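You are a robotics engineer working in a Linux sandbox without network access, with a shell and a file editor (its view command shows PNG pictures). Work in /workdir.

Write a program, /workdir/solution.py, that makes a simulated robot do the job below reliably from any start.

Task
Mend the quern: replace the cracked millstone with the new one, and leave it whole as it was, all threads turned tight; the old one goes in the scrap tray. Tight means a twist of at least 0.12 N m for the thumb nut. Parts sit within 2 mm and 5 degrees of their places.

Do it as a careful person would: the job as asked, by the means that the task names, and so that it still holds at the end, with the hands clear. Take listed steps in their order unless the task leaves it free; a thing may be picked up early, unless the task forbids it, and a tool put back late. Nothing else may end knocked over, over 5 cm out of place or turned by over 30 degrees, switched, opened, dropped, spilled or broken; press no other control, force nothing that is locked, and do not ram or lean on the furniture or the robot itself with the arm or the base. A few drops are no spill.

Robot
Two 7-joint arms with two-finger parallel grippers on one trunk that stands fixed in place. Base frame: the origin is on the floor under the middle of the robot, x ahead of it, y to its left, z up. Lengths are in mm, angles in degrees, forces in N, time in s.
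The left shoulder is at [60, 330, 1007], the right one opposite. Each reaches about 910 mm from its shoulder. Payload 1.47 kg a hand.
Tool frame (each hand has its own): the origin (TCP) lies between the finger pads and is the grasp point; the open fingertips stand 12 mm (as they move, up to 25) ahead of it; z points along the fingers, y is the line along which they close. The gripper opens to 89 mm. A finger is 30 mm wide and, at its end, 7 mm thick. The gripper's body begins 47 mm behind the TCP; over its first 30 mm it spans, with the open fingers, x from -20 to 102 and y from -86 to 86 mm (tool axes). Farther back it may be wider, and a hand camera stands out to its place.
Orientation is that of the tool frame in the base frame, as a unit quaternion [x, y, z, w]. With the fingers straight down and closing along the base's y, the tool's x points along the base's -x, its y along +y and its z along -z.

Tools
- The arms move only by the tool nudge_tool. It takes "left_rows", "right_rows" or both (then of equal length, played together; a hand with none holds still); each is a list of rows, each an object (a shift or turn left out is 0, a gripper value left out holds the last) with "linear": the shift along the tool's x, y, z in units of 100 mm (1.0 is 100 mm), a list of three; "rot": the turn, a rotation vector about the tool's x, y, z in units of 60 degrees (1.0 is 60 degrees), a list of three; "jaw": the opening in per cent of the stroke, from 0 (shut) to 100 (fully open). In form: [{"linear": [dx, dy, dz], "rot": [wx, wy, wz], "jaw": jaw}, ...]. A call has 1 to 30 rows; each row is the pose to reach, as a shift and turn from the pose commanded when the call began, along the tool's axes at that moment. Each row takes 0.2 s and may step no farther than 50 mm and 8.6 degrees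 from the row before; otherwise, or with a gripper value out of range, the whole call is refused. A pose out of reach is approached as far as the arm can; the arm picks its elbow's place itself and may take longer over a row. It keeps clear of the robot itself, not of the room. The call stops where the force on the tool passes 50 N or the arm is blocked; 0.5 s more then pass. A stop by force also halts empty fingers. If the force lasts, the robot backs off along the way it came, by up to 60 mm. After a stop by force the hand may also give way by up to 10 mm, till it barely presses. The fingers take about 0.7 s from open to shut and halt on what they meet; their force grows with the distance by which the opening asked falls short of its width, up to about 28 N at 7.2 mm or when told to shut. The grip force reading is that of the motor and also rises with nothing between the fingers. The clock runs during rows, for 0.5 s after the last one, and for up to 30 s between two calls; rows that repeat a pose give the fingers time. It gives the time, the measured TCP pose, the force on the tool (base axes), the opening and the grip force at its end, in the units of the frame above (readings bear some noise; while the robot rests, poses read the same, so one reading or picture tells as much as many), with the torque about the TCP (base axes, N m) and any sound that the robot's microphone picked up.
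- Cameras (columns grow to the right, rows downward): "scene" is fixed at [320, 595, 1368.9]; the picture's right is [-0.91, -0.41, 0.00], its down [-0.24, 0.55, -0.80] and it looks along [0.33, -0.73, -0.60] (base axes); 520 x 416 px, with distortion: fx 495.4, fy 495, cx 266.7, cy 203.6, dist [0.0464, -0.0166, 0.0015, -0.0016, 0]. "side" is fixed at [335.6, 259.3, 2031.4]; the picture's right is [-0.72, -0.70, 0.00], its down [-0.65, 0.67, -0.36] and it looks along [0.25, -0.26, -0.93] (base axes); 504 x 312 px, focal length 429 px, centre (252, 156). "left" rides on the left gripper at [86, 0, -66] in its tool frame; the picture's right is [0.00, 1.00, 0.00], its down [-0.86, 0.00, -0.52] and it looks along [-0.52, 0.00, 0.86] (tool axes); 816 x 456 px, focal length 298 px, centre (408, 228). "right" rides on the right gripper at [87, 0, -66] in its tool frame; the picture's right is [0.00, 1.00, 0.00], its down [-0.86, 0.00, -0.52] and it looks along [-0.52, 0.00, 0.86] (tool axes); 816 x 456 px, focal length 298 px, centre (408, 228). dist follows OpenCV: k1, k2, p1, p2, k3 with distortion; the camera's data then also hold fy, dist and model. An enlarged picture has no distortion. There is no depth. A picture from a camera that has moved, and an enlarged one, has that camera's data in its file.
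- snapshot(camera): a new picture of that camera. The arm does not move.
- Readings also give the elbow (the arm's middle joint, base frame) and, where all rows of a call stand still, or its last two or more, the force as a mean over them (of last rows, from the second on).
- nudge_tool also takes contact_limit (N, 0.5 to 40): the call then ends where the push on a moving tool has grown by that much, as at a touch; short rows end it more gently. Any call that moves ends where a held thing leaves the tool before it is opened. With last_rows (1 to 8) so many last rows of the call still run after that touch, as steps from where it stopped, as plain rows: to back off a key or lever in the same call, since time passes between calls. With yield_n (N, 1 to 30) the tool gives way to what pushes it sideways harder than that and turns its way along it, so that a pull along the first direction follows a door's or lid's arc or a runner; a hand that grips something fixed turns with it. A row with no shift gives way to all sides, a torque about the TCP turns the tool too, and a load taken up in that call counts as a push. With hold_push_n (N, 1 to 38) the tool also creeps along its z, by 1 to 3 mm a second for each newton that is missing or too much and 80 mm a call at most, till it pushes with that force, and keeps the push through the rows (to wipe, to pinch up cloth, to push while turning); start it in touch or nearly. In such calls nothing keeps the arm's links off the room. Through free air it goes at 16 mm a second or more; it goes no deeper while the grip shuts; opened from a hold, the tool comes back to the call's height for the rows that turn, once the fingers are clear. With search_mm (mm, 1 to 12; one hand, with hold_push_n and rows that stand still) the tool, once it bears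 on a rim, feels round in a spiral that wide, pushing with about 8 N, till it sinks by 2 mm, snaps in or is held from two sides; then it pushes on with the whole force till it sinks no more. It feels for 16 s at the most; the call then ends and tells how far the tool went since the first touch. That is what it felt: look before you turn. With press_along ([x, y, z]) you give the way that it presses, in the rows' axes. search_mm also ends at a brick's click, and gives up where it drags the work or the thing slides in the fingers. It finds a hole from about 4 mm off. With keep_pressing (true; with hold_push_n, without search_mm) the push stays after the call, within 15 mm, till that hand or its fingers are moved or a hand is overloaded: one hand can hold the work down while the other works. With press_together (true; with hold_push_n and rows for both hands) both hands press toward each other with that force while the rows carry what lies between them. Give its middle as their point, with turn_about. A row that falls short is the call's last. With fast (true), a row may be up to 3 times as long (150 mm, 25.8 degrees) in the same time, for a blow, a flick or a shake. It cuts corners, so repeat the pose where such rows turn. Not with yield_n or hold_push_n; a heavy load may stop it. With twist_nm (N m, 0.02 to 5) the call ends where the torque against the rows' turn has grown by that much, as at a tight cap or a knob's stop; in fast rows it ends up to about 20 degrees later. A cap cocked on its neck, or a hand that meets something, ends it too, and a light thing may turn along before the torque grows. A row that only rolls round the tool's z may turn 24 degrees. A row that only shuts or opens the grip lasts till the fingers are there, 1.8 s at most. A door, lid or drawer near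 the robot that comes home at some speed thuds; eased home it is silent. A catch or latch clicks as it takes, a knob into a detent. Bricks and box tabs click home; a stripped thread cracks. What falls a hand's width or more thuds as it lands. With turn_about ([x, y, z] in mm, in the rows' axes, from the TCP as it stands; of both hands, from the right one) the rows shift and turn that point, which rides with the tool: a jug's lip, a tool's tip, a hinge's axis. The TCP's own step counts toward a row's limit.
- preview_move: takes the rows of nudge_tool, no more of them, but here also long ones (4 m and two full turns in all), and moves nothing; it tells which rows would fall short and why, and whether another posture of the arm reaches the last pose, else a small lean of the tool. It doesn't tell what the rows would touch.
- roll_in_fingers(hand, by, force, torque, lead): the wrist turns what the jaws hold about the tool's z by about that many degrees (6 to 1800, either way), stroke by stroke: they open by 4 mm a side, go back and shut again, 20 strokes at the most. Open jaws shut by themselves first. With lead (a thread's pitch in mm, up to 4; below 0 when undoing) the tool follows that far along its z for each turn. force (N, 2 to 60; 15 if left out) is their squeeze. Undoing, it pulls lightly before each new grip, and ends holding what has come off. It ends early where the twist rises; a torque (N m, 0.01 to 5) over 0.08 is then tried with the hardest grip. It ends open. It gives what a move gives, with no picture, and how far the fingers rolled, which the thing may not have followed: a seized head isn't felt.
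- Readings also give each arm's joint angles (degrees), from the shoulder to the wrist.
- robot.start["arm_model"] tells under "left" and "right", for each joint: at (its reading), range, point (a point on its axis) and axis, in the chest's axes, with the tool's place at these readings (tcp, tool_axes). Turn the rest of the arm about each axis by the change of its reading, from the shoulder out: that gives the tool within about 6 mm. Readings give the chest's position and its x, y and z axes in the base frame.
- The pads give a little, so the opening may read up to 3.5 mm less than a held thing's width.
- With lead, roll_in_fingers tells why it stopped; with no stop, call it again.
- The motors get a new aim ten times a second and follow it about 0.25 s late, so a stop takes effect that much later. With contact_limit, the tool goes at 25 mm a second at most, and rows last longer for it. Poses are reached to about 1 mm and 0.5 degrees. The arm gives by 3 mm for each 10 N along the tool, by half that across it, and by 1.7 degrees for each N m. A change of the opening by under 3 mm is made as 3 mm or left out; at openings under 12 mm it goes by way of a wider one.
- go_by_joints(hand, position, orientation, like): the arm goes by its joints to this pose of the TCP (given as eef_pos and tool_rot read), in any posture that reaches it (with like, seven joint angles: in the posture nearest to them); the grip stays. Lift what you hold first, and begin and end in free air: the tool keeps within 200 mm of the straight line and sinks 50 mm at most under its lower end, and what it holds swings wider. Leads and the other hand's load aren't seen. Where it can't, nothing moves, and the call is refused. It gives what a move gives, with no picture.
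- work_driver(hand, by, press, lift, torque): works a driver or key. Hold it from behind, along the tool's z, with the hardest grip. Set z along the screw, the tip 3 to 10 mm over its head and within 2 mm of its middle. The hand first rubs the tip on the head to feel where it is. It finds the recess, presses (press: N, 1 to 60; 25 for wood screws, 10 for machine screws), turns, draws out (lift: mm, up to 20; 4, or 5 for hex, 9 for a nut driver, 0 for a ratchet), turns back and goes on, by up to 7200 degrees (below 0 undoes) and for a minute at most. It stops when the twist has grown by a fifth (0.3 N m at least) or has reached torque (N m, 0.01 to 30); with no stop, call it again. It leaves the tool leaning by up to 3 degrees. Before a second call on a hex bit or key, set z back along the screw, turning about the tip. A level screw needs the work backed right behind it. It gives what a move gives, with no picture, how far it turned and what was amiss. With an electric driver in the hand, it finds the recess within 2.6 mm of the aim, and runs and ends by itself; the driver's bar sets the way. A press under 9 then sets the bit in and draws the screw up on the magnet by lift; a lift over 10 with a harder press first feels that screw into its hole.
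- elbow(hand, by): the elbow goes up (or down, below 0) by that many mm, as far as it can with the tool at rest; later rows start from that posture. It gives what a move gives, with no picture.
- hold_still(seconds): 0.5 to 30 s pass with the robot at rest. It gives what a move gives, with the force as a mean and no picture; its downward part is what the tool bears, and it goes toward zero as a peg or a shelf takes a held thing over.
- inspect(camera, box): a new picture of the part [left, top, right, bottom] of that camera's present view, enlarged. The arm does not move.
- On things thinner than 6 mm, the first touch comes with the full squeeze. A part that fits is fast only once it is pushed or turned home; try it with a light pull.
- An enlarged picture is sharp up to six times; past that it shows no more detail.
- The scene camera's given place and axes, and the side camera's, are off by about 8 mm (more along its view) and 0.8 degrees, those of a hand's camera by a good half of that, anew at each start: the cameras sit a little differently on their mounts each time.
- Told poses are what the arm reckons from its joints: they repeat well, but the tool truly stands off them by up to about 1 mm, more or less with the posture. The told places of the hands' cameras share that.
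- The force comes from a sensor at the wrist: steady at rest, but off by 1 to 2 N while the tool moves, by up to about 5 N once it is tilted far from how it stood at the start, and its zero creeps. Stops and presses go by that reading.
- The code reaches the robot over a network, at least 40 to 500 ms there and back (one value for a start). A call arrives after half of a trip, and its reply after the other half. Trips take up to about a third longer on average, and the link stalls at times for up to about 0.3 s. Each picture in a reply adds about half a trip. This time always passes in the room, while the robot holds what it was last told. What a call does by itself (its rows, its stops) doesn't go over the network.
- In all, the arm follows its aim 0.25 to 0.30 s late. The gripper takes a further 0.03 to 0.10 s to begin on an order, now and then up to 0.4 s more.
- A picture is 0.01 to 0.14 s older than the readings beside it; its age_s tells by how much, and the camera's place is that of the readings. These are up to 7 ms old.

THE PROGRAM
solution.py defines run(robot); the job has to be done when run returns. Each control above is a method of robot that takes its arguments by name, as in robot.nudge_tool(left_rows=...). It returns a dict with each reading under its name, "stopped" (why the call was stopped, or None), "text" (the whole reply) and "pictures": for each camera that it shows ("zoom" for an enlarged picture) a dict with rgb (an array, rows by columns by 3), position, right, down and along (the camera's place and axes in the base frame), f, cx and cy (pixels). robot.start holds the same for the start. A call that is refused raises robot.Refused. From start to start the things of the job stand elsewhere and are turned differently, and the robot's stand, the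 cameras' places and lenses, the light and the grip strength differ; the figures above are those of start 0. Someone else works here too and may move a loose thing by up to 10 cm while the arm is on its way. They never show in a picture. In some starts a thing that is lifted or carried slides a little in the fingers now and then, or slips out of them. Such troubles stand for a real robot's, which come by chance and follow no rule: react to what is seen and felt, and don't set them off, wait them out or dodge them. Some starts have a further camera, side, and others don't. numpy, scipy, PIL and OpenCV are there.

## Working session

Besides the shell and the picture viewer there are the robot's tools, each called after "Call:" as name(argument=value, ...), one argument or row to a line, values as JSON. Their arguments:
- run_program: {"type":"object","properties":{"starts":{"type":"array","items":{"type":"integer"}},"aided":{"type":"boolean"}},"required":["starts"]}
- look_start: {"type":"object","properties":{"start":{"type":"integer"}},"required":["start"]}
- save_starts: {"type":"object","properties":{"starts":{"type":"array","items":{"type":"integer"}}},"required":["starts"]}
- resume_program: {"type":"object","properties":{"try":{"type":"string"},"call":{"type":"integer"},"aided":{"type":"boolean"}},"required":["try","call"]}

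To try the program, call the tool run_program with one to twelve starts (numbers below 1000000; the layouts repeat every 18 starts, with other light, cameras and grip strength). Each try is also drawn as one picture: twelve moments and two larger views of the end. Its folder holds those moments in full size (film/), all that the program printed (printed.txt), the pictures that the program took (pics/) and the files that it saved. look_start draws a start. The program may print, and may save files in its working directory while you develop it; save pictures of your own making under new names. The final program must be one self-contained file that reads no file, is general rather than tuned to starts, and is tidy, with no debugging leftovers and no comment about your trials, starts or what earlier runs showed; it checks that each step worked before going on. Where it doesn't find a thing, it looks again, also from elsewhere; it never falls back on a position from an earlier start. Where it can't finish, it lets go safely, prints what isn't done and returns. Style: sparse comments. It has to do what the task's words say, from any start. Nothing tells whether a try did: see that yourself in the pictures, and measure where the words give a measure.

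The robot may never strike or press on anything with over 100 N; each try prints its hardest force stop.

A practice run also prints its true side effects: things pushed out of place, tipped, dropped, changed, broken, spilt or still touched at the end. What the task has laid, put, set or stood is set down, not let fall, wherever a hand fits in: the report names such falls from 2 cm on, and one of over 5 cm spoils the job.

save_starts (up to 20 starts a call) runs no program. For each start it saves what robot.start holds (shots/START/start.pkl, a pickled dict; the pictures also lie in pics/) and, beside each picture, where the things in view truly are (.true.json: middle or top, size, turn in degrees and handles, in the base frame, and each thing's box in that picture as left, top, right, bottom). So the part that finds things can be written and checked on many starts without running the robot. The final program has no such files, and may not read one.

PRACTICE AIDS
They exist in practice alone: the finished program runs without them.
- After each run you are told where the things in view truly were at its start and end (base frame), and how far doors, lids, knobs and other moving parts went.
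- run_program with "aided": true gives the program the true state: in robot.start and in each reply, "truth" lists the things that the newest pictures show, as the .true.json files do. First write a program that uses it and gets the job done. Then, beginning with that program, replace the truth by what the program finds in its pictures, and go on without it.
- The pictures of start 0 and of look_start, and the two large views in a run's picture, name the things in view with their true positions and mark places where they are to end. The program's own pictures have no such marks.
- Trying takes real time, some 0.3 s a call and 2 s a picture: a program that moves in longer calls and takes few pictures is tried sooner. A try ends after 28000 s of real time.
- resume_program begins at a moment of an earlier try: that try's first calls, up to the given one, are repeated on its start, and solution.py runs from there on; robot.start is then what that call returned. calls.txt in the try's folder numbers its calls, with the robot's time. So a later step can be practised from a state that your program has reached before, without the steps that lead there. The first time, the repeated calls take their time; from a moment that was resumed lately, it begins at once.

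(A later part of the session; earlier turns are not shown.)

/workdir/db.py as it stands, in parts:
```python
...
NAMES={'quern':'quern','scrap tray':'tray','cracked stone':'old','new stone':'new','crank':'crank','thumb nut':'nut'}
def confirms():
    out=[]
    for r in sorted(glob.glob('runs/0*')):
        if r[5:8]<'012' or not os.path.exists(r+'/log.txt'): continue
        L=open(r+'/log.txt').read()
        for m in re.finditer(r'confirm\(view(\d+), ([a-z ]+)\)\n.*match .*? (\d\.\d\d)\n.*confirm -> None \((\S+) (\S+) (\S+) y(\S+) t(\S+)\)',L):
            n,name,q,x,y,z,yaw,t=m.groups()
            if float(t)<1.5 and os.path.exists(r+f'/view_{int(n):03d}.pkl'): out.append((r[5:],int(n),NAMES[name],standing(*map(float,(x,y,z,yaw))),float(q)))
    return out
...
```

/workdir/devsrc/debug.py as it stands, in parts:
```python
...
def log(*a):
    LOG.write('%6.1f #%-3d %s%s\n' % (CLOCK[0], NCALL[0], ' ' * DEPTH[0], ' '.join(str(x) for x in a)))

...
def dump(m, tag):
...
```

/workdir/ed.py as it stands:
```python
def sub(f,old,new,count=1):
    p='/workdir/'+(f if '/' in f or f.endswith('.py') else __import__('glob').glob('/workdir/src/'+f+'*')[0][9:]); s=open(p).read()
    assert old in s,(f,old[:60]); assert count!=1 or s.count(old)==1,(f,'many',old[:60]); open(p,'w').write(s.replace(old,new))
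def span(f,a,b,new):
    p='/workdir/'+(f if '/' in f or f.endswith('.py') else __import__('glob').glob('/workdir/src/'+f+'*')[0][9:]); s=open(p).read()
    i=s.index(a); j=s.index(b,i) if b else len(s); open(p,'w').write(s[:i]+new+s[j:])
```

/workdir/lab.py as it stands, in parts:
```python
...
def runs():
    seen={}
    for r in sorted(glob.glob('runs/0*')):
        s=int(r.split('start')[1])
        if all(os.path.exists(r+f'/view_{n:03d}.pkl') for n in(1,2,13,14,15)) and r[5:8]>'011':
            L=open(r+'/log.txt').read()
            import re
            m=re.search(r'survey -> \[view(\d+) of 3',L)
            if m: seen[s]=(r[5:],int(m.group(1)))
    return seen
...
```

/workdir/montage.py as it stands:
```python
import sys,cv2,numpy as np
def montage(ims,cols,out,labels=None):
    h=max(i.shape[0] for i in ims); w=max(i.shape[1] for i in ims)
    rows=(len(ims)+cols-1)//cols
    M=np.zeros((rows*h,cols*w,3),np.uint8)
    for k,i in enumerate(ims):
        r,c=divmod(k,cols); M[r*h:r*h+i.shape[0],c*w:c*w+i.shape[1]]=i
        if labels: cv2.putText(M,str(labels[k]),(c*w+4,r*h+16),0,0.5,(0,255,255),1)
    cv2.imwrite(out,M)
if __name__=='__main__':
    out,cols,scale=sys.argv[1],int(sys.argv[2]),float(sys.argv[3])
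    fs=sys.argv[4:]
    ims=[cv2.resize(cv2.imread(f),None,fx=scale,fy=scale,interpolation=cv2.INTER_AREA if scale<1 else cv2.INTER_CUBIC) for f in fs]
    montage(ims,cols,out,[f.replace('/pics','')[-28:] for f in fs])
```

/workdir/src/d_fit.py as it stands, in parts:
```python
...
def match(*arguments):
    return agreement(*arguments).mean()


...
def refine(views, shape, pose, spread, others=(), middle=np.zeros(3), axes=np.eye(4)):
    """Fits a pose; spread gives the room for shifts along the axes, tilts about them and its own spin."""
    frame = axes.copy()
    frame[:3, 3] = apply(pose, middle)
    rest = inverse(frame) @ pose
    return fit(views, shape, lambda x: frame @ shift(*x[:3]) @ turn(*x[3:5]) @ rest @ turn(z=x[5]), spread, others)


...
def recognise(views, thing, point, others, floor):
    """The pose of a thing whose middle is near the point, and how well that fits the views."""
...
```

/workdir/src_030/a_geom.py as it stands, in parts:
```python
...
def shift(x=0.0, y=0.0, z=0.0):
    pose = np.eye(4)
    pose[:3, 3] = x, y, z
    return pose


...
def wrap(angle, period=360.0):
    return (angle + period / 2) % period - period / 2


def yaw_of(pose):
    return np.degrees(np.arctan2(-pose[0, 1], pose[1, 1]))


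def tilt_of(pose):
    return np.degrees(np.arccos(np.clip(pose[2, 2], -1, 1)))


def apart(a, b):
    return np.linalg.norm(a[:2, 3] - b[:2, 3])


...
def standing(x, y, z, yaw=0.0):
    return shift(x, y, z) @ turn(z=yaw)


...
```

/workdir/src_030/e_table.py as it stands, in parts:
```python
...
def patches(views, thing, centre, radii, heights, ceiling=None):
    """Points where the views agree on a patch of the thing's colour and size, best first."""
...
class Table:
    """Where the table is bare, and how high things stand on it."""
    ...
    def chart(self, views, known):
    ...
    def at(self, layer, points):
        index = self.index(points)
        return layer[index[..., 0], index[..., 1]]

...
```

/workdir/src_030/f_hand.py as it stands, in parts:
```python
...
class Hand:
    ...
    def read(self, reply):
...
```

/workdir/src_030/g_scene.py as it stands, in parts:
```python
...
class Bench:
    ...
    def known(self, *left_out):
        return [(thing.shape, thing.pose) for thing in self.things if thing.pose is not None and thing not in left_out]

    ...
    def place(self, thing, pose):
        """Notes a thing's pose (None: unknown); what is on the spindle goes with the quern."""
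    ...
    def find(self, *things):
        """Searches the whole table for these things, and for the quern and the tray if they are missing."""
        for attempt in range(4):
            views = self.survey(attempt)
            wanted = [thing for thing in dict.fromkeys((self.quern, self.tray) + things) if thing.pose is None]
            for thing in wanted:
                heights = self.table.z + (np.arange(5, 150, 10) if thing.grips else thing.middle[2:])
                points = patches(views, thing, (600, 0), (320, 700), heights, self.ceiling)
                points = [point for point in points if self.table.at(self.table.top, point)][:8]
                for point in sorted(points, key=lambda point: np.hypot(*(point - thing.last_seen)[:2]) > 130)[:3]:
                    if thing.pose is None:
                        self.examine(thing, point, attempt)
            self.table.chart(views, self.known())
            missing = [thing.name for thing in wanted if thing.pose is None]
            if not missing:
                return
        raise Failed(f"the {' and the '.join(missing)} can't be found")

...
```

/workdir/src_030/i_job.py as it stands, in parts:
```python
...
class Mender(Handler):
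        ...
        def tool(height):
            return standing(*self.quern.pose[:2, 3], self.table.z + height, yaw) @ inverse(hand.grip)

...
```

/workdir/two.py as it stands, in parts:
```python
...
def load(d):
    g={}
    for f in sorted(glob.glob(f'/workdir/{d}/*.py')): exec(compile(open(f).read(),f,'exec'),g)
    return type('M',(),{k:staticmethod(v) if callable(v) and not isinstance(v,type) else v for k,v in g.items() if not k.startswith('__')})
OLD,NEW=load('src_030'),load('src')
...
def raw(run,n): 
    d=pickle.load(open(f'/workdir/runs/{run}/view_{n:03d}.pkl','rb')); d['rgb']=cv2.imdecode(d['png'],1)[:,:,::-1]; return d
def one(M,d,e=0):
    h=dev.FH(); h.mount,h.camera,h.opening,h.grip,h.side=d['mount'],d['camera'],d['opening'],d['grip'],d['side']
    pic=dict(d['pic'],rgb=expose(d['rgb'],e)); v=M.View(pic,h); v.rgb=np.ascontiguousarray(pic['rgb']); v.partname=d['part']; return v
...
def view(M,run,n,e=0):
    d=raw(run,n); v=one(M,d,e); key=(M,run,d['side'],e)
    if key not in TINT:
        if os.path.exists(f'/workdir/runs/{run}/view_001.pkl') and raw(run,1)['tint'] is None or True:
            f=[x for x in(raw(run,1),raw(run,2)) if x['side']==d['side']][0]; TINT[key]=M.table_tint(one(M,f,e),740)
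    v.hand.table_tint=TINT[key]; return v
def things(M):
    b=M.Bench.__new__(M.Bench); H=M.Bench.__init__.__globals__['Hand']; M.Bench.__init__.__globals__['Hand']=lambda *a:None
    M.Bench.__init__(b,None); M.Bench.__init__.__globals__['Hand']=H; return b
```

View /workdir/v/a.png

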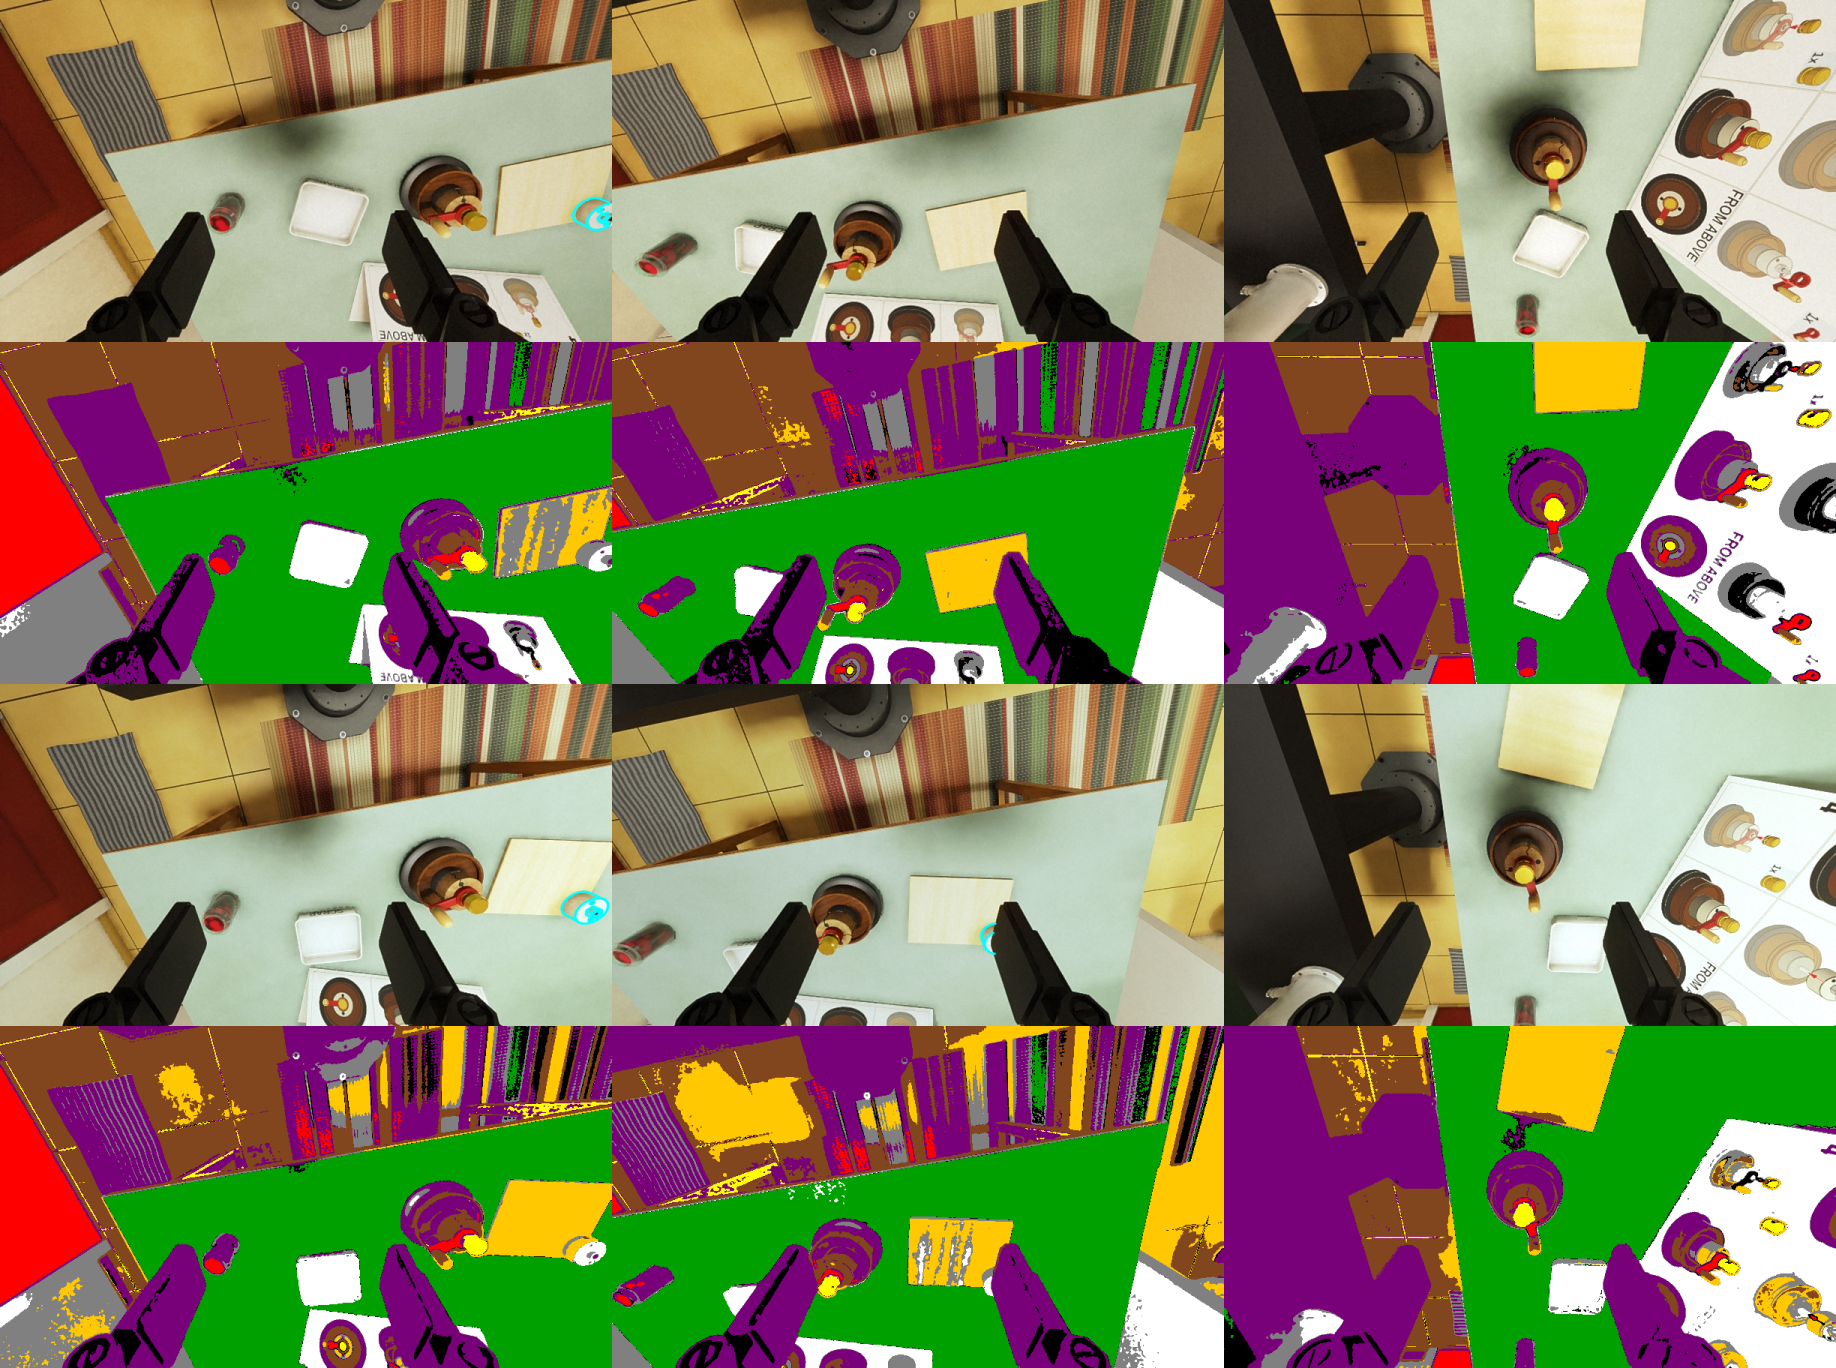

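```bash
cd /workdir; python3 - <<'E'
from ed import *
sub('g','''                for point in sorted(points, key=lambda point: np.hypot(*(point - thing.last_seen)[:2]) > 130)[:3]:
''','''                points.sort(key=lambda point: np.hypot(*(point - thing.last_seen)[:2]) > 130)
                for point in points[:3 + 2 * attempt]:
''')
E
cat > bench2.py <<'E'
from two import *
import db
C=db.confirms(); rng=np.random.default_rng(1); part=int(sys.argv[1]); out=[]
for k in('quern','tray','old','new','crank','nut'):
    S=[c for c in C if c[2]==k]
    for i in rng.permutation(len(S))[:110][part::2]:
        r,n,_,P,q=S[i]; d=raw(r,n); row=[]
        for M,e in((OLD,0),(NEW,0),(OLD,.3),(NEW,.3)):
            v=one(M,d,e); b=things(M); th=getattr(b,k); oth=[]
            if d['part']: oth=[(getattr(b,db.NAMES[d['part']]).shape,v.tool@d['grip'])]
            seated=th.grips and P[2,3]>790
            p=M.refine([v],th.shape,P,[0.3,0.3,3,0.3,0.3,8] if seated else [5,5,.05,.05,.05,min(th.period/20,8)],oth)
            row.append((p,M.match([v],th.shape,p,oth,.6),M.match([v],th.shape,M.shift(14,9,0)@p,oth,.6)))
        out.append((k,r,n,row))
pickle.dump(out,open(f'b2_{part}.pkl','wb'))
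E
python3 bench2.py 0 & python3 bench2.py 1; wait; python3 - <<'E'
from dev import *
D=pickle.load(open('b2_0.pkl','rb'))+pickle.load(open('b2_1.pkl','rb'))
q=lambda x,a=(0,.05,.5,.95,1):np.quantile(x,a).round(2).tolist()
for k in('quern','tray','old','new','crank','nut'):
    R=[d[3] for d in D if d[0]==k]
    print(k,len(R),'dxy',q([apart(r[0][0],r[1][0]) for r in R],(.5,.95,1)),'dz',q([r[1][0][2,3]-r[0][0][2,3] for r in R]),'dyaw',q([abs(wrap(yaw_of(r[0][0])-yaw_of(r[1][0]))) for r in R],(.5,.95,1)))
    for i,t in enumerate(('old','new','old+','new+')): print('    ',t,'true',q([r[i][1] for r in R]),'false',q([r[i][2] for r in R],(.5,.95,1)))
E
```

```text
quern 110 dxy [0.0, 0.01, 0.02] dz [-0.0, -0.0, -0.0, 0.0, 0.03] dyaw [0.0, 0.0, 0.01]
     old true [0.54, 0.59, 0.63, 0.69, 0.85] false [0.19, 0.24, 0.28]
     new true [0.55, 0.59, 0.63, 0.69, 0.85] false [0.19, 0.24, 0.28]
     old+ true [0.55, 0.59, 0.63, 0.69, 0.85] false [0.2, 0.26, 0.3]
     new+ true [0.56, 0.6, 0.64, 0.7, 0.86] false [0.21, 0.26, 0.3]
tray 110 dxy [0.03, 0.09, 0.13] dz [-0.03, -0.01, 0.0, 0.03, 0.03] dyaw [0.01, 0.05, 0.14]
     old true [0.46, 0.57, 0.71, 0.83, 0.85] false [0.1, 0.16, 0.29]
     new true [0.48, 0.57, 0.75, 0.85, 0.88] false [0.11, 0.18, 0.32]
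     old+ true [0.42, 0.54, 0.67, 0.8, 0.83] false [0.09, 0.16, 0.27]
     new+ true [0.48, 0.57, 0.76, 0.86, 0.88] false [0.12, 0.18, 0.32]
old 110 dxy [0.0, 0.01, 0.06] dz [-0.03, -0.01, -0.0, 0.01, 0.02] dyaw [0.0, 0.05, 0.11]
     old true [0.68, 0.73, 0.79, 0.83, 0.84] false [0.18, 0.27, 0.32]
     new true [0.69, 0.73, 0.79, 0.83, 0.84] false [0.18, 0.27, 0.32]
     old+ true [0.68, 0.73, 0.79, 0.83, 0.85] false [0.19, 0.28, 0.34]
     new+ true [0.69, 0.74, 0.8, 0.84, 0.85] false [0.19, 0.29, 0.34]
new 110 dxy [0.01, 0.03, 0.1] dz [-0.09, -0.04, -0.0, 0.01, 0.03] dyaw [0.01, 0.05, 0.09]
     old true [0.65, 0.72, 0.79, 0.84, 0.86] false [0.16, 0.24, 0.28]
     new true [0.68, 0.75, 0.8, 0.86, 0.87] false [0.16, 0.25, 0.28]
     old+ true [0.6, 0.7, 0.78, 0.84, 0.86] false [0.15, 0.25, 0.29]
     new+ true [0.69, 0.76, 0.81, 0.86, 0.87] false [0.17, 0.26, 0.3]
crank 110 dxy [0.0, 0.02, 0.04] dz [-0.05, -0.01, 0.0, 0.04, 0.07] dyaw [0.01, 0.03, 0.04]
     old true [0.7, 0.73, 0.76, 0.88, 0.89] false [0.23, 0.31, 0.34]
     new true [0.71, 0.74, 0.77, 0.88, 0.89] false [0.23, 0.32, 0.35]
     old+ true [0.7, 0.73, 0.77, 0.88, 0.9] false [0.23, 0.31, 0.34]
     new+ true [0.71, 0.75, 0.78, 0.89, 0.9] false [0.24, 0.33, 0.36]
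nut 110 dxy [0.01, 0.04, 0.07] dz [-0.05, -0.02, 0.01, 0.08, 0.14] dyaw [0.02, 0.1, 0.2]
     old true [0.8, 0.83, 0.87, 0.9, 0.92] false [0.24, 0.3, 0.34]
     new true [0.8, 0.83, 0.88, 0.91, 0.92] false [0.25, 0.3, 0.35]
     old+ true [0.76, 0.83, 0.88, 0.91, 0.92] false [0.25, 0.31, 0.36]
     new+ true [0.8, 0.84, 0.88, 0.91, 0.92] false [0.26, 0.32, 0.37]
```

```bash
cd /workdir; cat > bench3.py <<'E'
from two import *
import db
part=int(sys.argv[1]); jobs=[]; rec=[]
for r in sorted(glob.glob('runs/0*')):
    if r[5:8]<'012' or not os.path.exists(r+'/view_001.pkl'): continue
    L=open(r+'/log.txt').read().split('\n'); sv=None; Q=None; z=None
    for i,l in enumerate(L):
        m=re.search(r'survey -> \[view(\d+) of 3',l)
        if m: sv=int(m.group(1))
        m=re.search(r'(?:calibrate\(left.*->|calibrate\(right.*->) \((\S+) (\S+) (\S+) y(\S+)',l)
        if m: Q=dev.standing(*map(float,m.groups()))
        m=re.search(r'recognise\(\[view(\d+), view(\d+)\], ([a-z ]+), (\[.*?\]), .*, (\d+\.\d+)\) -> \[\((\S+) (\S+) (\S+) y(\S+) t(\S+)\), (\S+)\]',l)
        if m:
            a,b,name,pt,z,x,y,zz,yaw,t,q=m.groups(); k=db.NAMES[name]
            if float(q)<.5: rec.append((r[5:],int(a),int(b),k,np.array(eval(pt)),float(z),float(q),float(t)))
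            elif k=='quern': Q=dev.standing(float(x),float(y),float(z))
            if float(q)>=.5 and sv and int(a)-sv<8 and sv>16: jobs.append((r[5:],sv,k,np.array(eval(pt)),float(z),Q,float(t))); 
if part==0: print(len(jobs),len(rec))
if sys.argv[2]=='rank':
  for r,n,k,pt,z,Q,t in jobs[part::2]:
    line=f'{r:13s} v{n} {k} t{t:.0f}'; g=raw(r,n)['tint'][2]
    for e in(round((4.95-g)*1.4,2),0,round((5.43-g)*1.9,2)):
      line+=' |'
      for M in(OLD,NEW):
        vs=[view(M,r,j,e) for j in(n-2,n-1,n)]; b=things(M); b.table=M.Table(z); b.place(b.quern,Q); b.table.chart(vs,b.known()); th=getattr(b,k)
        hs=z+(np.arange(5,150,10) if th.grips else th.middle[2:])
        pts=[p for p in M.patches(vs,th,(600,0),(320,700),hs,b.ceiling) if b.table.at(b.table.top,p)]
        kk=[i for i,p in enumerate(pts) if np.hypot(*(p-pt)[:2])<max(th.radius*1.3,30)]; line+=f' {kk[0] if kk else 99:2d}'
    print(line,flush=True)
else:
  for r,a,b_,k,pt,z,q,t in rec[part::2]:
    line=f'{r:13s} v{a} {k} logged {q} t{t}'
    for M in(OLD,NEW):
        vs=[view(M,r,j) for j in(a,b_)]; p,qq=M.recognise(vs,getattr(things(M),k),pt,[],z); line+=f' | {qq:.2f} t{M.tilt_of(p):.0f} z{p[2,3]-z:.0f}'
    print(line,flush=True)
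E
python3 bench3.py 0 rank > b3a.txt & python3 bench3.py 1 rank > b3b.txt; wait; sort b3a.txt b3b.txt
```

```text
012_start1    v40 nut t0 |  0  0 |  0  0 |  0  0
012_start17   v25 nut t0 |  0  0 |  0  0 |  0  0
012_start17   v42 new t0 |  2  0 |  0  0 |  4  0
012_start17   v52 crank t0 |  0  0 |  0  0 |  3  0
012_start17   v73 crank t0 | 99 99 | 99 99 | 99 99
012_start17   v73 crank t90 |  0  0 |  0  0 |  0  0
013_start10   v25 nut t90 |  0  0 |  0  0 |  0  0
013_start10   v31 nut t0 |  0  0 |  0  0 |  0  0
013_start10   v37 crank t0 |  1  1 |  1  1 |  1  1
013_start10   v43 old t0 | 99 99 | 99 99 | 99 99
013_start10   v43 old t90 |  0  0 |  0  0 |  2  0
013_start10   v57 new t0 |  0  0 |  0  0 |  0  0
013_start11   v45 nut t127 |  1  1 |  0  0 |  0  0
013_start11   v53 nut t0 | 99 99 | 99 99 | 99 99
013_start11   v53 nut t90 |  0  0 |  0  0 |  0  0
013_start12   v26 nut t0 |  0  0 |  0  0 |  0  0
013_start12   v38 new t0 |  0  0 |  0  0 |  0  0
013_start12   v52 nut t0 |  0  0 |  0  0 |  0  0
013_start12   v52 tray t0 |  0  0 |  0  0 |  0  0
013_start3    v25 nut t0 |  0  0 |  0  0 |  0  0
013_start3    v33 old t179 |  0  0 |  0  0 |  4  0
013_start3    v33 old t91 | 99 99 | 99 99 | 99 99
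013_start3    v33 tray t0 |  0  0 |  0  0 |  0  0
013_start3    v51 new t0 |  0  0 |  0  0 |  1  0
013_start3    v61 crank t90 |  0  0 |  0  0 |  0  0
013_start3    v68 crank t90 |  0  0 |  0  0 |  0  0
013_start3    v68 crank t90 | 99 99 | 99 99 | 99 99
013_start4    v25 nut t0 |  0  0 |  0  0 |  0  0
013_start4    v31 crank t0 |  0  0 |  0  0 |  0  0
013_start4    v37 old t1 |  0  0 |  0  0 |  2  0
013_start4    v37 tray t0 |  0  0 |  0  0 |  0  0
013_start4    v46 old t1 |  0  0 |  0  0 |  8  0
013_start4    v69 nut t178 |  0  0 |  0  0 |  0  0
013_start4    v69 nut t179 | 99 99 | 99 99 | 99 99
013_start5    v27 crank t124 |  0  0 |  0  0 |  0  0
013_start5    v27 crank t90 | 99 99 | 99 99 | 99 99
013_start5    v41 crank t0 | 99 99 | 99 99 | 99 99
013_start5    v41 crank t90 |  2  2 |  2  2 |  2  2
013_start5    v51 old t0 |  0  2 |  4  2 |  3  2
013_start5    v60 new t0 |  0  0 |  0  0 |  3  0
013_start7    v25 nut t179 |  0  0 |  0  0 |  0  0
013_start7    v31 nut t0 | 99 99 | 99 99 | 99 99
013_start7    v31 nut t90 |  0  0 |  0  0 |  0  0
013_start7    v43 old t52 |  1  1 |  1  1 |  0  1
013_start7    v49 old t0 |  0  0 |  0  0 |  3  0
013_start7    v61 new t0 | 99 99 | 99 99 | 99 99
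013_start7    v61 new t46 |  5  4 |  4  4 |  0  4
013_start7    v80 crank t0 |  0  0 |  0  0 |  3  0
013_start9    v27 crank t0 |  3  3 |  3  2 |  5  3
013_start9    v37 new t0 |  0  0 |  0  0 |  0  0
013_start9    v50 nut t90 |  0  0 |  0  0 |  0  0
013_start9    v55 nut t90 |  0  0 |  0  0 |  0  0
013_start9    v55 nut t90 | 99 99 | 99 99 | 99 99
013_start9    v65 nut t179 |  0  0 |  0  0 |  0  0
013_start9    v70 nut t178 |  0  0 |  0  0 |  0  0
013_start9    v75 nut t179 |  0  0 |  0  0 |  0  0
013_start9    v80 nut t179 |  0  0 |  0  0 |  0  0
013_start9    v85 nut t179 |  0  0 |  0  0 |  0  0
013_start9    v90 nut t179 |  0  0 |  0  0 |  0  0
013_start9    v95 nut t179 |  1  0 |  0  0 |  1  0
014_start201  v39 crank t0 |  0  0 |  0  0 |  2  0
014_start203  v41 nut t179 |  0  0 |  0  0 |  0  0
014_start203  v41 nut t90 | 99 99 | 99 99 | 99 99
014_start207  v40 nut t0 |  0  0 |  0  0 |  0  0
016_start217  v25 nut t90 |  0  0 |  0  0 |  0  0
016_start217  v32 nut t90 |  0  0 |  0  0 |  0  0
016_start217  v37 nut t90 |  0  0 |  0  0 |  0  0
016_start217  v42 nut t90 |  1  1 |  0  0 |  0  0
016_start217  v47 nut t90 |  0  0 |  0  0 |  0  0
016_start217  v52 nut t90 |  0  0 |  0  0 |  0  0
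016_start217  v57 nut t90 |  0  0 |  0  0 |  0  0
016_start217  v62 nut t90 |  1  0 |  0  0 |  0  0
016_start217  v67 nut t90 |  0  0 |  0  0 |  0  0
016_start224  v30 old t1 |  0  1 |  1  1 |  0  1
016_start224  v40 new t0 |  0  0 |  0  0 |  0  0
016_start226  v24 tray t0 |  0  0 |  0  0 |  2  0
016_start234  v33 new t0 | 99 99 | 99 99 |  1 99
016_start234  v42 quern t0 |  0  0 |  1  0 |  1  0
016_start234  v42 tray t0 |  0  0 |  0  0 |  1  0
016_start234  v54 crank t0 | 99 99 | 99 99 | 99 99
016_start234  v54 crank t59 |  2  2 |  1  2 |  1  1
018_start18   v30 nut t179 |  0  0 |  0  0 |  0  0
018_start18   v30 nut t90 | 99 99 | 99 99 | 99 99
018_start18   v46 old t24 |  0  0 |  0  0 |  0  0
018_start18   v59 new t0 |  0  0 |  0  0 |  0  0
018_start18   v69 crank t0 |  3  3 |  3  3 |  4  3
018_start18   v79 nut t0 |  0  0 |  0  0 |  0  0
018_start19   v34 new t0 |  0  0 |  0  0 |  2  0
018_start20   v30 crank t0 | 99 99 | 99 99 | 99 99
018_start20   v30 crank t127 | 99  6 |  7  6 |  8  6
018_start20   v30 crank t15 |  2  1 |  2  2 |  1  1
018_start20   v42 old t0 |  0  0 |  0  0 |  6  0
018_start20   v52 new t0 |  2  0 |  1  0 |  0  0
018_start20   v60 new t0 |  0  0 |  0  0 |  9  0
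018_start20   v73 nut t178 |  0  0 |  0  0 |  0  0
018_start20   v79 nut t179 |  0  0 |  0  0 |  0  0
018_start20   v79 nut t90 | 99 99 | 99 99 | 99 99
018_start24   v27 crank t0 | 99 99 | 99 99 | 99 99
018_start24   v27 crank t90 |  0  0 |  0  0 |  0  0
018_start24   v39 old t0 |  0  0 |  0  0 |  4  0
018_start24   v50 tray t0 |  0  0 |  0  0 |  0  0
018_start24   v59 new t179 |  5  0 |  0  0 |  7  0
018_start24   v59 new t90 | 99 99 | 99 99 | 99 99
018_start24   v75 crank t0 |  1  0 |  1  0 |  1  0
018_start26   v33 new t0 |  0  0 |  0  0 |  0  0
018_start26   v43 crank t90 |  2  2 |  0  2 |  0  2
018_start26   v61 nut t0 |  0  0 |  0  0 |  0  0
018_start26   v67 nut t179 |  0  0 |  0  0 |  0  0
018_start26   v67 nut t90 | 99 99 | 99 99 | 99 99
018_start31   v101 new t178 |  6  7 |  8  7 |  3  8
018_start31   v101 new t2 |  6  7 |  8  7 |  3  8
018_start31   v26 nut t0 |  0  0 |  0  0 |  0  0
018_start31   v34 old t145 |  0  0 |  0  0 |  5  0
018_start31   v34 old t179 | 99 99 | 99 99 | 99 99
018_start31   v57 tray t0 |  0  0 |  0  0 |  0  0
018_start31   v68 new t0 |  0  0 |  0  0 |  0  0
018_start31   v83 new t1 |  0  0 |  0  0 |  0  0
018_start34   v26 nut t1 |  0  0 |  0  0 |  0  0
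018_start34   v34 old t0 | 99 99 | 99 99 | 99 99
018_start34   v34 old t24 |  0  0 |  0  0 |  0  0
018_start34   v48 new t0 |  0  0 |  0  0 |  0  0
018_start34   v58 crank t1 | 99 99 | 99 99 | 99 99
018_start34   v58 crank t90 |  1  1 |  1  1 |  1  1
018_start34   v74 nut t90 |  0  0 |  0  0 |  0  0
018_start34   v74 nut t90 | 99 99 | 99 99 | 99 99
018_start50   v30 old t0 |  0  0 |  1  0 |  3  0
018_start50   v44 crank t14 | 99  1 |  1 99 |  1 99
018_start50   v60 nut t179 |  0  0 |  1  1 |  1  1
018_start50   v66 nut t179 |  0  0 |  0  0 |  0  0
018_start50   v72 nut t0 | 99 99 | 99 99 | 99 99
018_start50   v72 nut t90 |  0  0 |  0  0 |  0  0
028_start21   v42 crank t0 |  2  2 |  2  2 |  1  2
028_start21   v42 crank t0 | 99 99 | 99 99 | 99 99
028_start40   v46 crank t0 |  3  3 |  3  3 |  3  3
030_start301  v43 nut t0 |  0  0 |  0  0 |  0  0
135 77
```

```bash
cd /workdir; diff -r src_030 src; (python3 bench3.py 0 rec > b3a.txt & python3 bench3.py 1 rec > b3b.txt; wait) ; sort b3a.txt b3b.txt
```

```text
diff -r src_030/c_parts.py src/c_parts.py
42c42
< # r, b and g are log(red / green), log(blue / green) and log(green), less those of the table.
---
> # r, b and g are log(red / green), log(blue / green) and log(green) of the light, less those of the table.
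44,51c44,51
<     "table": lambda r, b, g: (r < 0.05) & (abs(b + 0.1) < 0.2) & (g > -1.7),
<     "board": lambda r, b, g: (abs(r - 0.2) < 0.15) & (b - g / 2 < -0.08) & (b > -0.8),
<     "grey": lambda r, b, g: (abs(r - 0.17) < 0.11) & (b - g / 2 > -0.08) & (g > -0.9),
<     "white": lambda r, b, g: (abs(r - 0.12) < 0.08) & (b - g / 2 > -0.08) & (g > -0.3) & (b > -0.03),
<     "dark": lambda r, b, g: (r > 0.05) & (abs(g + 1.45) < 0.85),
<     "brown": lambda r, b, g: (abs(r - 0.44) < 0.18) & (abs(b + 0.5) < 0.24) & (abs(g + 0.75) < 0.9),
<     "brass": lambda r, b, g: (abs(r - 0.5) < 0.4) & (b < -0.9),
<     "red": lambda r, b, g: (r > 0.85) & (b > -0.6),
---
>     "table": lambda r, b, g: (r < 0.07) & (abs(b + 0.08) < 0.18) & (g > -1.8),
>     "board": lambda r, b, g: (abs(r - 0.29) < 0.2) & (b < np.minimum(g / 2 - 0.09, -0.04)) & (b > -0.75),
>     "grey": lambda r, b, g: (abs(np.maximum(r, b) - 0.21) < 0.13) & (b > np.minimum(g / 2 - 0.09, -0.04)) & (g > -1),
>     "white": lambda r, b, g: (abs(np.maximum(r, b) - 0.17) < 0.09) & (b > -0.02) & (g > -0.35),
>     "dark": lambda r, b, g: (r > 0.08) & (abs(g + 1.6) < 0.9),
>     "brown": lambda r, b, g: (abs(r - 0.51) < 0.17) & (abs(b + 0.45) < 0.24) & (abs(g + 0.9) < 1),
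>     "brass": lambda r, b, g: (abs(r - 0.55) < 0.4) & (b < -0.85),
>     "red": lambda r, b, g: (r > 0.9) & (b > -0.55),
diff -r src_030/d_fit.py src/d_fit.py
19,20c19,21
<         self.image = cv2.GaussianBlur(np.log(rgb + 25), (0, 0), 1.0)
<         red, green, blue = cv2.split(cv2.GaussianBlur(np.log(rgb + 8), (0, 0), 1.0))
---
>         highlights = (rgb / 255) ** 4 / 2    # undoes the camera's squeezing of them
>         self.image = cv2.GaussianBlur(np.log(rgb + 25) + highlights, (0, 0), 1.0)
>         red, green, blue = cv2.split(cv2.GaussianBlur(np.log(rgb + 8) + highlights, (0, 0), 1.0))
diff -r src_030/g_scene.py src/g_scene.py
213c213,214
<                 for point in sorted(points, key=lambda point: np.hypot(*(point - thing.last_seen)[:2]) > 130)[:3]:
---
>                 points.sort(key=lambda point: np.hypot(*(point - thing.last_seen)[:2]) > 130)
>                 for point in points[:3 + 2 * attempt]:
Still running in the background as job /tmp/bash_jobs.1000/7c8da3b055b7 (pid 6126).
```

```bash
cd /workdir; cat /tmp/bash_jobs.1000/7c8da3b055b7/rc 2>/dev/null; ps aux | grep bench3 | head; sort b3a.txt b3b.txt
```

```text
agent     6458  0.0  0.0   4320  2688 ?        S    14:33   0:00 grep bench3
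012_start17   v60 crank logged 0.18 t88.8 | 0.18 t89 z31 | 0.18 t89 z30
012_start17   v60 crank logged 0.32 t91.0 | 0.31 t91 z37 | 0.33 t90 z35
012_start17   v62 crank logged 0.08 t59.3 | 0.08 t59 z1 | 0.08 t59 z0
012_start17   v67 crank logged 0.34 t114.9 | 0.35 t96 z11 | 0.32 t115 z15
012_start17   v69 crank logged 0.31 t70.5 | 0.31 t71 z27 | 0.29 t67 z20
012_start17   v69 crank logged 0.38 t91.3 | 0.36 t2 z61 | 0.36 t2 z61
013_start10   v38 crank logged 0.46 t3.2 | 0.46 t4 z-6 | 0.46 t4 z-6
013_start11   v41 nut logged 0.43 t129.0 | 0.37 t130 z80 | 0.38 t130 z80
013_start11   v41 nut logged 0.45 t107.1 | 0.33 t148 z46 | 0.31 t149 z45
013_start3    v78 crank logged 0.35 t57.8 | 0.35 t58 z3 | 0.35 t58 z3
013_start7    v44 old logged 0.45 t122.7 | 0.45 t123 z81 | 0.45 t123 z81
013_start7    v62 new logged 0.29 t56.3 | 0.40 t51 z68 | 0.33 t54 z70
013_start7    v66 new logged 0.32 t167.3 | 0.31 t112 z24 | 0.34 t166 z33
014_start201  v40 crank logged 0.36 t121.1 | 0.36 t121 z7 | 0.36 t121 z7
016_start217  v26 nut logged 0.24 t58.1 | 0.24 t58 z131 | 0.27 t120 z143
016_start217  v26 nut logged 0.26 t92.1 | 0.26 t92 z146 | 0.27 t92 z147
016_start226  v16 tray logged 0.44 t0.2 | 0.44 t0 z-0 | 0.46 t0 z-0
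016_start226  v18 tray logged 0.17 t0.0 | 0.16 t0 z-0 | 0.19 t0 z-0
016_start234  v18 new logged 0.25 t87.4 | 0.25 t87 z57 | 0.26 t90 z58
016_start234  v18 new logged 0.48 t74.3 | 0.48 t74 z29 | 0.51 t74 z29
016_start234  v34 quern logged 0.19 t0.1 | 0.19 t0 z-0 | 0.22 t0 z-0
016_start234  v36 tray logged 0.16 t0.0 | 0.16 t0 z-0 | 0.12 t0 z-0
016_start234  v60 crank logged 0.29 t1.2 | 0.30 t1 z-6 | 0.34 t123 z18
017_start217  v4 nut logged 0.26 t120.0 | 0.25 t120 z140 | 0.27 t120 z142
017_start217  v4 nut logged 0.28 t93.0 | 0.26 t134 z176 | 0.29 t134 z176
018_start20   v31 crank logged 0.42 t2.3 | 0.28 t85 z28 | 0.28 t85 z28
018_start20   v33 crank logged 0.37 t7.8 | 0.68 t15 z97 | 0.69 t15 z97
018_start24   v28 crank logged 0.36 t89.8 | 0.27 t87 z22 | 0.28 t87 z22
018_start24   v40 old logged 0.47 t5.4 | 0.21 t71 z38 | 0.27 t74 z44
018_start24   v40 old logged 0.47 t97.3 | 0.28 t96 z33 | 0.27 t96 z33
018_start24   v42 old logged 0.34 t141.1 | 0.25 t119 z55 | 0.26 t119 z55
018_start24   v42 old logged 0.4 t98.6 | 0.29 t39 z30 | 0.29 t39 z31
018_start26   v44 crank logged 0.27 t87.1 | 0.27 t87 z147 | 0.29 t87 z143
018_start26   v44 crank logged 0.3 t106.7 | 0.30 t107 z113 | 0.31 t107 z113
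018_start26   v46 crank logged 0.28 t88.9 | 0.29 t89 z87 | 0.24 t56 z87
018_start26   v46 crank logged 0.29 t121.8 | 0.29 t122 z65 | 0.30 t122 z65
018_start31   v104 new logged 0.27 t111.1 | 0.29 t112 z10 | 0.32 t108 z9
018_start31   v104 new logged 0.3 t171.3 | 0.29 t108 z23 | 0.29 t156 z35
018_start31   v106 new logged 0.31 t82.8 | 0.31 t89 z34 | 0.33 t89 z34
018_start31   v106 new logged 0.42 t85.0 | 0.27 t108 z4 | 0.30 t108 z4
018_start31   v75 new logged 0.29 t121.8 | 0.29 t122 z38 | 0.29 t122 z38
018_start31   v75 new logged 0.46 t61.5 | 0.44 t62 z0 | 0.44 t62 z0
018_start31   v77 new logged 0.31 t120.1 | 0.27 t120 z24 | 0.31 t120 z27
018_start31   v77 new logged 0.31 t90.4 | 0.37 t58 z9 | 0.36 t58 z11
018_start31   v79 new logged 0.34 t85.1 | 0.38 t108 z19 | 0.33 t108 z19
018_start31   v79 new logged 0.46 t106.0 | 0.31 t105 z11 | 0.36 t105 z11
018_start31   v84 new logged 0.34 t1.5 | 0.33 t2 z65 | 0.34 t2 z65
018_start31   v86 new logged 0.26 t160.9 | 0.28 t165 z7 | 0.31 t112 z11
018_start31   v86 new logged 0.35 t98.0 | 0.34 t98 z19 | 0.41 t98 z19
018_start31   v88 new logged 0.26 t146.7 | 0.28 t139 z23 | 0.29 t138 z23
018_start31   v88 new logged 0.27 t153.5 | 0.24 t153 z21 | 0.25 t159 z22
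018_start31   v93 new logged 0.18 t90.0 | 0.18 t90 z34 | 0.19 t90 z35
018_start31   v93 new logged 0.46 t72.0 | 0.46 t72 z22 | 0.47 t72 z22
018_start31   v95 new logged 0.28 t152.4 | 0.27 t120 z24 | 0.31 t120 z27
018_start31   v95 new logged 0.3 t141.1 | 0.38 t107 z9 | 0.36 t63 z6
018_start31   v97 new logged 0.31 t134.6 | 0.29 t77 z4 | 0.29 t120 z19
018_start31   v97 new logged 0.41 t62.2 | 0.42 t62 z5 | 0.31 t62 z5
018_start50   v45 crank logged 0.29 t101.8 | 0.26 t77 z3 | 0.26 t77 z2
028_start40   v18 new logged 0.33 t139.5 | 0.32 t140 z23 | 0.34 t140 z23
030_start306  v18 new logged 0.45 t85.9 | 0.45 t86 z12 | 0.50 t86 z13
030_start306  v20 new logged 0.26 t106.3 | 0.26 t106 z-14 | 0.26 t106 z-7
030_start306  v25 new logged 0.32 t113.3 | 0.32 t113 z-9 | 0.39 t113 z-11
030_start306  v27 new logged 0.25 t86.7 | 0.25 t87 z23 | 0.30 t87 z22
135 77
```

```bash
cd /workdir; kill -- -$(cat /tmp/bash_jobs.1000/7c8da3b055b7/pid) 2>/dev/null; python3 - <<'E'
import glob,re,os
for r in sorted(glob.glob('runs/0*')):
    if r[5:8]<'012' or not os.path.exists(r+'/log.txt'): continue
    L=open(r+'/log.txt').read().split('\n')
    for i,l in enumerate(L):
        m=re.search(r'recognise\(\[view(\d+), view(\d+)\], ([a-z ]+), .* -> \[(\(.*\)), (\S+)\]',l)
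        if m and 0.44<float(m.group(5))<0.62:
            nxt=[x.strip()[:130] for x in L[i+1:i+60] if re.search(r'possible|confirm ->|!!|examine\(',x)][:3]
            print(r[5:],m.group(1),m.group(3),m.group(4),m.group(5),'=>',[re.sub(r'^\S+ +#\d+ +','',x)[:60] for x in nxt[1:]], 'T' if nxt and 'True' in nxt[0] else 'F')
E
grep -n "met something" -B14 -A6 runs/030_start301/log.txt | cut -c1-230 | head -60; cat runs/030_start305/printed.txt
```

```text
012_start17 16 scrap tray (690.4 -215.0 737.6 y96.7 t4.3) 0.55 => ['examine(new stone, [675.0, 202.5, 764.9], 0)', 'possible(new stone, (671.4 202.6 747.8 y154.1 t0.1)) -> True'] T
013_start10 38 crank (503.1 -254.8 736.1 y-75.9 t3.2) 0.46 => ['possible(crank, (505.2 -252.7 741.1 y-77.3 t0.3)) -> True', 'confirm -> None (559.8 -100.7 741.4 y-76.0 t0.0) T[@518 [558'] F
013_start11 41 thumb nut (519.6 -66.5 779.2 y-51.9 t107.1) 0.45 => ['examine(thumb nut, [920.0, 40.0, 755.0], 0)', 'examine(thumb nut, [508.0, -76.0, 805.0], 1)'] F
013_start5 36 crank (532.0 -189.6 756.7 y38.6 t90.1) 0.51 => ['confirm -> None (532.2 -189.8 756.7 y38.6 t90.1) T[@562 [507', '!! Again the fingers missed the crank'] T
013_start7 44 cracked stone (514.5 -22.8 821.0 y-63.4 t122.7) 0.45 => ['confirm -> None (512.3 -5.8 808.5 y-80.5 t51.7) T[@555 [515.', '!! Again the cracked stone slipped out of the fingers'] T
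016_start226 25 scrap tray (610.5 -307.3 741.9 y94.2 t0.1) 0.58 => ['confirm -> None (559.5 -101.4 741.8 y-76.0 t0.0)', 'confirm -> None (559.3 -101.4 841.6 y-75.6 t0.2)'] T
016_start234 18 new stone (737.2 550.3 769.3 y114.3 t74.3) 0.48 => ['confirm -> None (601.8 -40.6 740.3 y-122.3 t0.0)', 'confirm -> None (602.0 -40.5 839.9 y-122.1 t0.1)'] T
016_start234 45 scrap tray (668.7 -262.6 740.6 y94.5 t0.2) 0.61 => ['confirm -> None (624.8 223.5 748.8 y147.9 t0.5)', 'confirm -> None (602.2 -42.3 740.3 y2.3 t0.0)'] T
018_start20 31 crank (755.5 -133.5 770.2 y-164.1 t126.6) 0.52 => ['examine(crank, [684.5, -100.8, 845.9], 0)', 'possible(crank, (684.5 -103.9 837.8 y-65.0 t14.8)) -> True'] F
018_start24 40 cracked stone (635.5 -58.8 752.6 y-52.9 t5.4) 0.47 => ['possible(cracked stone, (650.5 -112.8 775.3 y-55.2 t97.3)) -', 'examine(cracked stone, [592.5, -105.0, 785.4], 0)'] F
018_start24 40 cracked stone (650.5 -112.8 775.3 y-55.2 t97.3) 0.47 => ['examine(cracked stone, [592.5, -105.0, 785.4], 0)', 'examine(cracked stone, [705.0, -300.0, 755.4], 0)'] F
018_start31 75 new stone (590.8 -359.5 742.3 y30.3 t61.5) 0.46 => ['examine(new stone, [532.5, -360.0, 765.5], 0)', 'examine(new stone, [517.5, -277.5, 755.5], 0)'] F
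018_start31 79 new stone (589.2 -276.0 746.0 y89.8 t106.0) 0.46 => ['examine(new stone, [600.0, -105.0, 835.5], 1)', 'possible(new stone, (622.4 -106.2 782.0 y73.5 t1.2)) -> Fals'] F
018_start31 93 new stone (742.3 502.4 762.6 y-93.4 t72.0) 0.46 => ['examine(new stone, [532.5, -360.0, 765.5], 2)', 'examine(new stone, [600.0, -352.5, 755.5], 2)'] F
018_start31 102 new stone (623.3 -106.3 780.7 y76.1 t2.2) 0.52 => ['possible(new stone, (622.4 -106.5 804.7 y-32.9 t177.8)) -> F', 'examine(new stone, [532.5, -360.0, 765.5], 3)'] F
018_start34 16 scrap tray (521.8 -214.8 740.1 y92.4 t0.2) 0.55 => ['examine(new stone, [555.0, 120.0, 755.0], 0)', 'possible(new stone, (551.4 115.2 747.9 y166.3 t0.3)) -> True'] T
018_start50 45 crank (579.1 -117.8 749.9 y77.4 t84.5) 0.47 => ['examine(crank, [593.5, -78.0, 845.5], 0)', 'possible(crank, (586.3 -56.1 835.7 y-73.8 t13.8)) -> True'] F
018_start50 47 crank (586.3 -56.1 835.7 y-73.8 t13.8) 0.59 => ['confirm -> None (585.3 -52.8 740.5 y-73.3 t0.0) T[@666 [585.', 'confirm -> None (585.3 -52.9 806.4 y-73.2 t0.5) T[@666 [585.'] T
030_start306 18 new stone (746.4 137.1 740.2 y89.7 t85.8) 0.45 => ['examine(new stone, [922.5, 7.5, 744.4], 0)', 'examine(new stone, [757.5, 217.5, 744.4], 0)'] F
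030_start306 18 new stone (767.8 142.9 751.6 y-56.2 t85.9) 0.45 => ['examine(new stone, [757.5, 217.5, 744.4], 0)', '!! OutOfReach the left arm fell short'] F
500- 553.0 #167      move(right, [(549.3 -184.8 875.8 y-62.4 t180.0) of 8], 37, 42) -> False at (548.7 -184.8 876.1 y-62.5 t179.9) w41.6 F[0, 0, 0] j[-8, 15, 26, 115, -8, 51, -95] 
501- 553.0 #168     look(right, [549.3, -184.8, 752.5], 54) -> view40  
502- 553.0 #168     confirm(view40, thumb nut)
503- 553.0 #168      match [view40] (550.2 -184.1 739.5 y57.6 t0.0) 0.81
504- 553.0 #168      confirm -> None (550.2 -184.1 739.5 y57.6 t0.0) 
505- 554.2 #169     move(right, [(550.2 -184.1 875.9 y-62.4 t180.0)], opening=42) -> False at (549.6 -183.8 876.1 y-62.5 t179.9) w41.6 F[0, 0, 0] j[-8, 15, 26, 115, -8, 52, -95] 
506- 558.6 #170         stop: stopped in row 19 (right hand): the force on the tool changed by as much as was asked; the commanded pose now 
507- 558.6 #170      move(right, [(550.2 -184.1 779.8 y-62.4 t180.0)], 3, contact_limit=5) -> True at (550.8 -184.1 828.4 y-62.7 t179.9) w41.6 F[0, 0, 0] j[-7, 20, 25, 117, -12, 45, -93] 
508- 559.7 #171         stop: stopped in row 3 (right hand): the force on the tool changed by as much as was asked; the commanded pose now l
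509- 559.7 #171      move(right, [(550.2 -184.1 779.8 y-62.4 t180.0)], 3, contact_limit=5) -> True at (550.0 -184.2 826.6 y-62.7 t179.7) w41.6 F[-1, -1, 0] j[-7, 20, 25, 118, -12, 44, -93] 
510- 560.9 #172         stop: stopped in row 3 (right hand): the force on the tool changed by as much as was asked; the commanded pose now l
511- 560.9 #172      move(right, [(550.2 -184.1 779.8 y-62.4 t180.0)], 3, contact_limit=5) -> True at (551.1 -184.3 825.9 y-62.9 t179.3) w41.6 F[-1, -1, 1] j[-7, 20, 24, 118, -12, 43, -92] 
512- 560.9 #172     feel(right, (550.2 -184.1 779.8 y-62.4 t180.0), 5, step=3) -> 46.11 at (551.1 -184.3 825.9 y-62.9 t179.3) w41.6 F[-1, -1, 1] j[-7, 20, 24, 118, -12, 43, -92] 
513- 562.1 #173     move(right, [(550.1 -184.1 865.9 y-62.4 t180.0)]) -> False at (550.4 -183.6 865.9 y-62.4 t179.9) w41.6 F[0, 0, 0] j[-8, 16, 26, 116, -9, 50, -95] 
514: 562.1 #173     !! Again the fingers met something on their way to the thumb nut 
515- 562.1 #173 find(thumb nut)
516- 562.1 #173  survey(0)
517- 562.1 #173   travel(right, (460.6 -336.0 1049.5 y-10.0 t170.0), 88.70)
518- 563.3 #174    move(right, [(550.2 -184.0 923.3 y-62.4 t180.0)]) -> False at (550.0 -183.9 923.7 y-62.4 t179.7) w41.6 F[0, 0, 0] j[-9, 11, 27, 112, -6, 58, -97] 
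519- 566.5 #175    move(right, [(460.6 -336.0 1049.5 y-10.0 t170.0) of 12], 37, 88.70) -> False at (460.1 -335.2 1049.7 y-10.0 t169.9) w88.8 F[0, -1, 0] j[-20, -7, 17, 109, 3, 88, -174] 
520- 566.5 #176   look(right) -> view41  
Done: take off the thumb nut.
Done: take off the crank.
Done: put the cracked stone in the scrap tray.
Done: fit the new stone.
Done: fit the crank.
Done: screw the thumb nut tight.
Done: see that the cracked stone is still in the tray.
```

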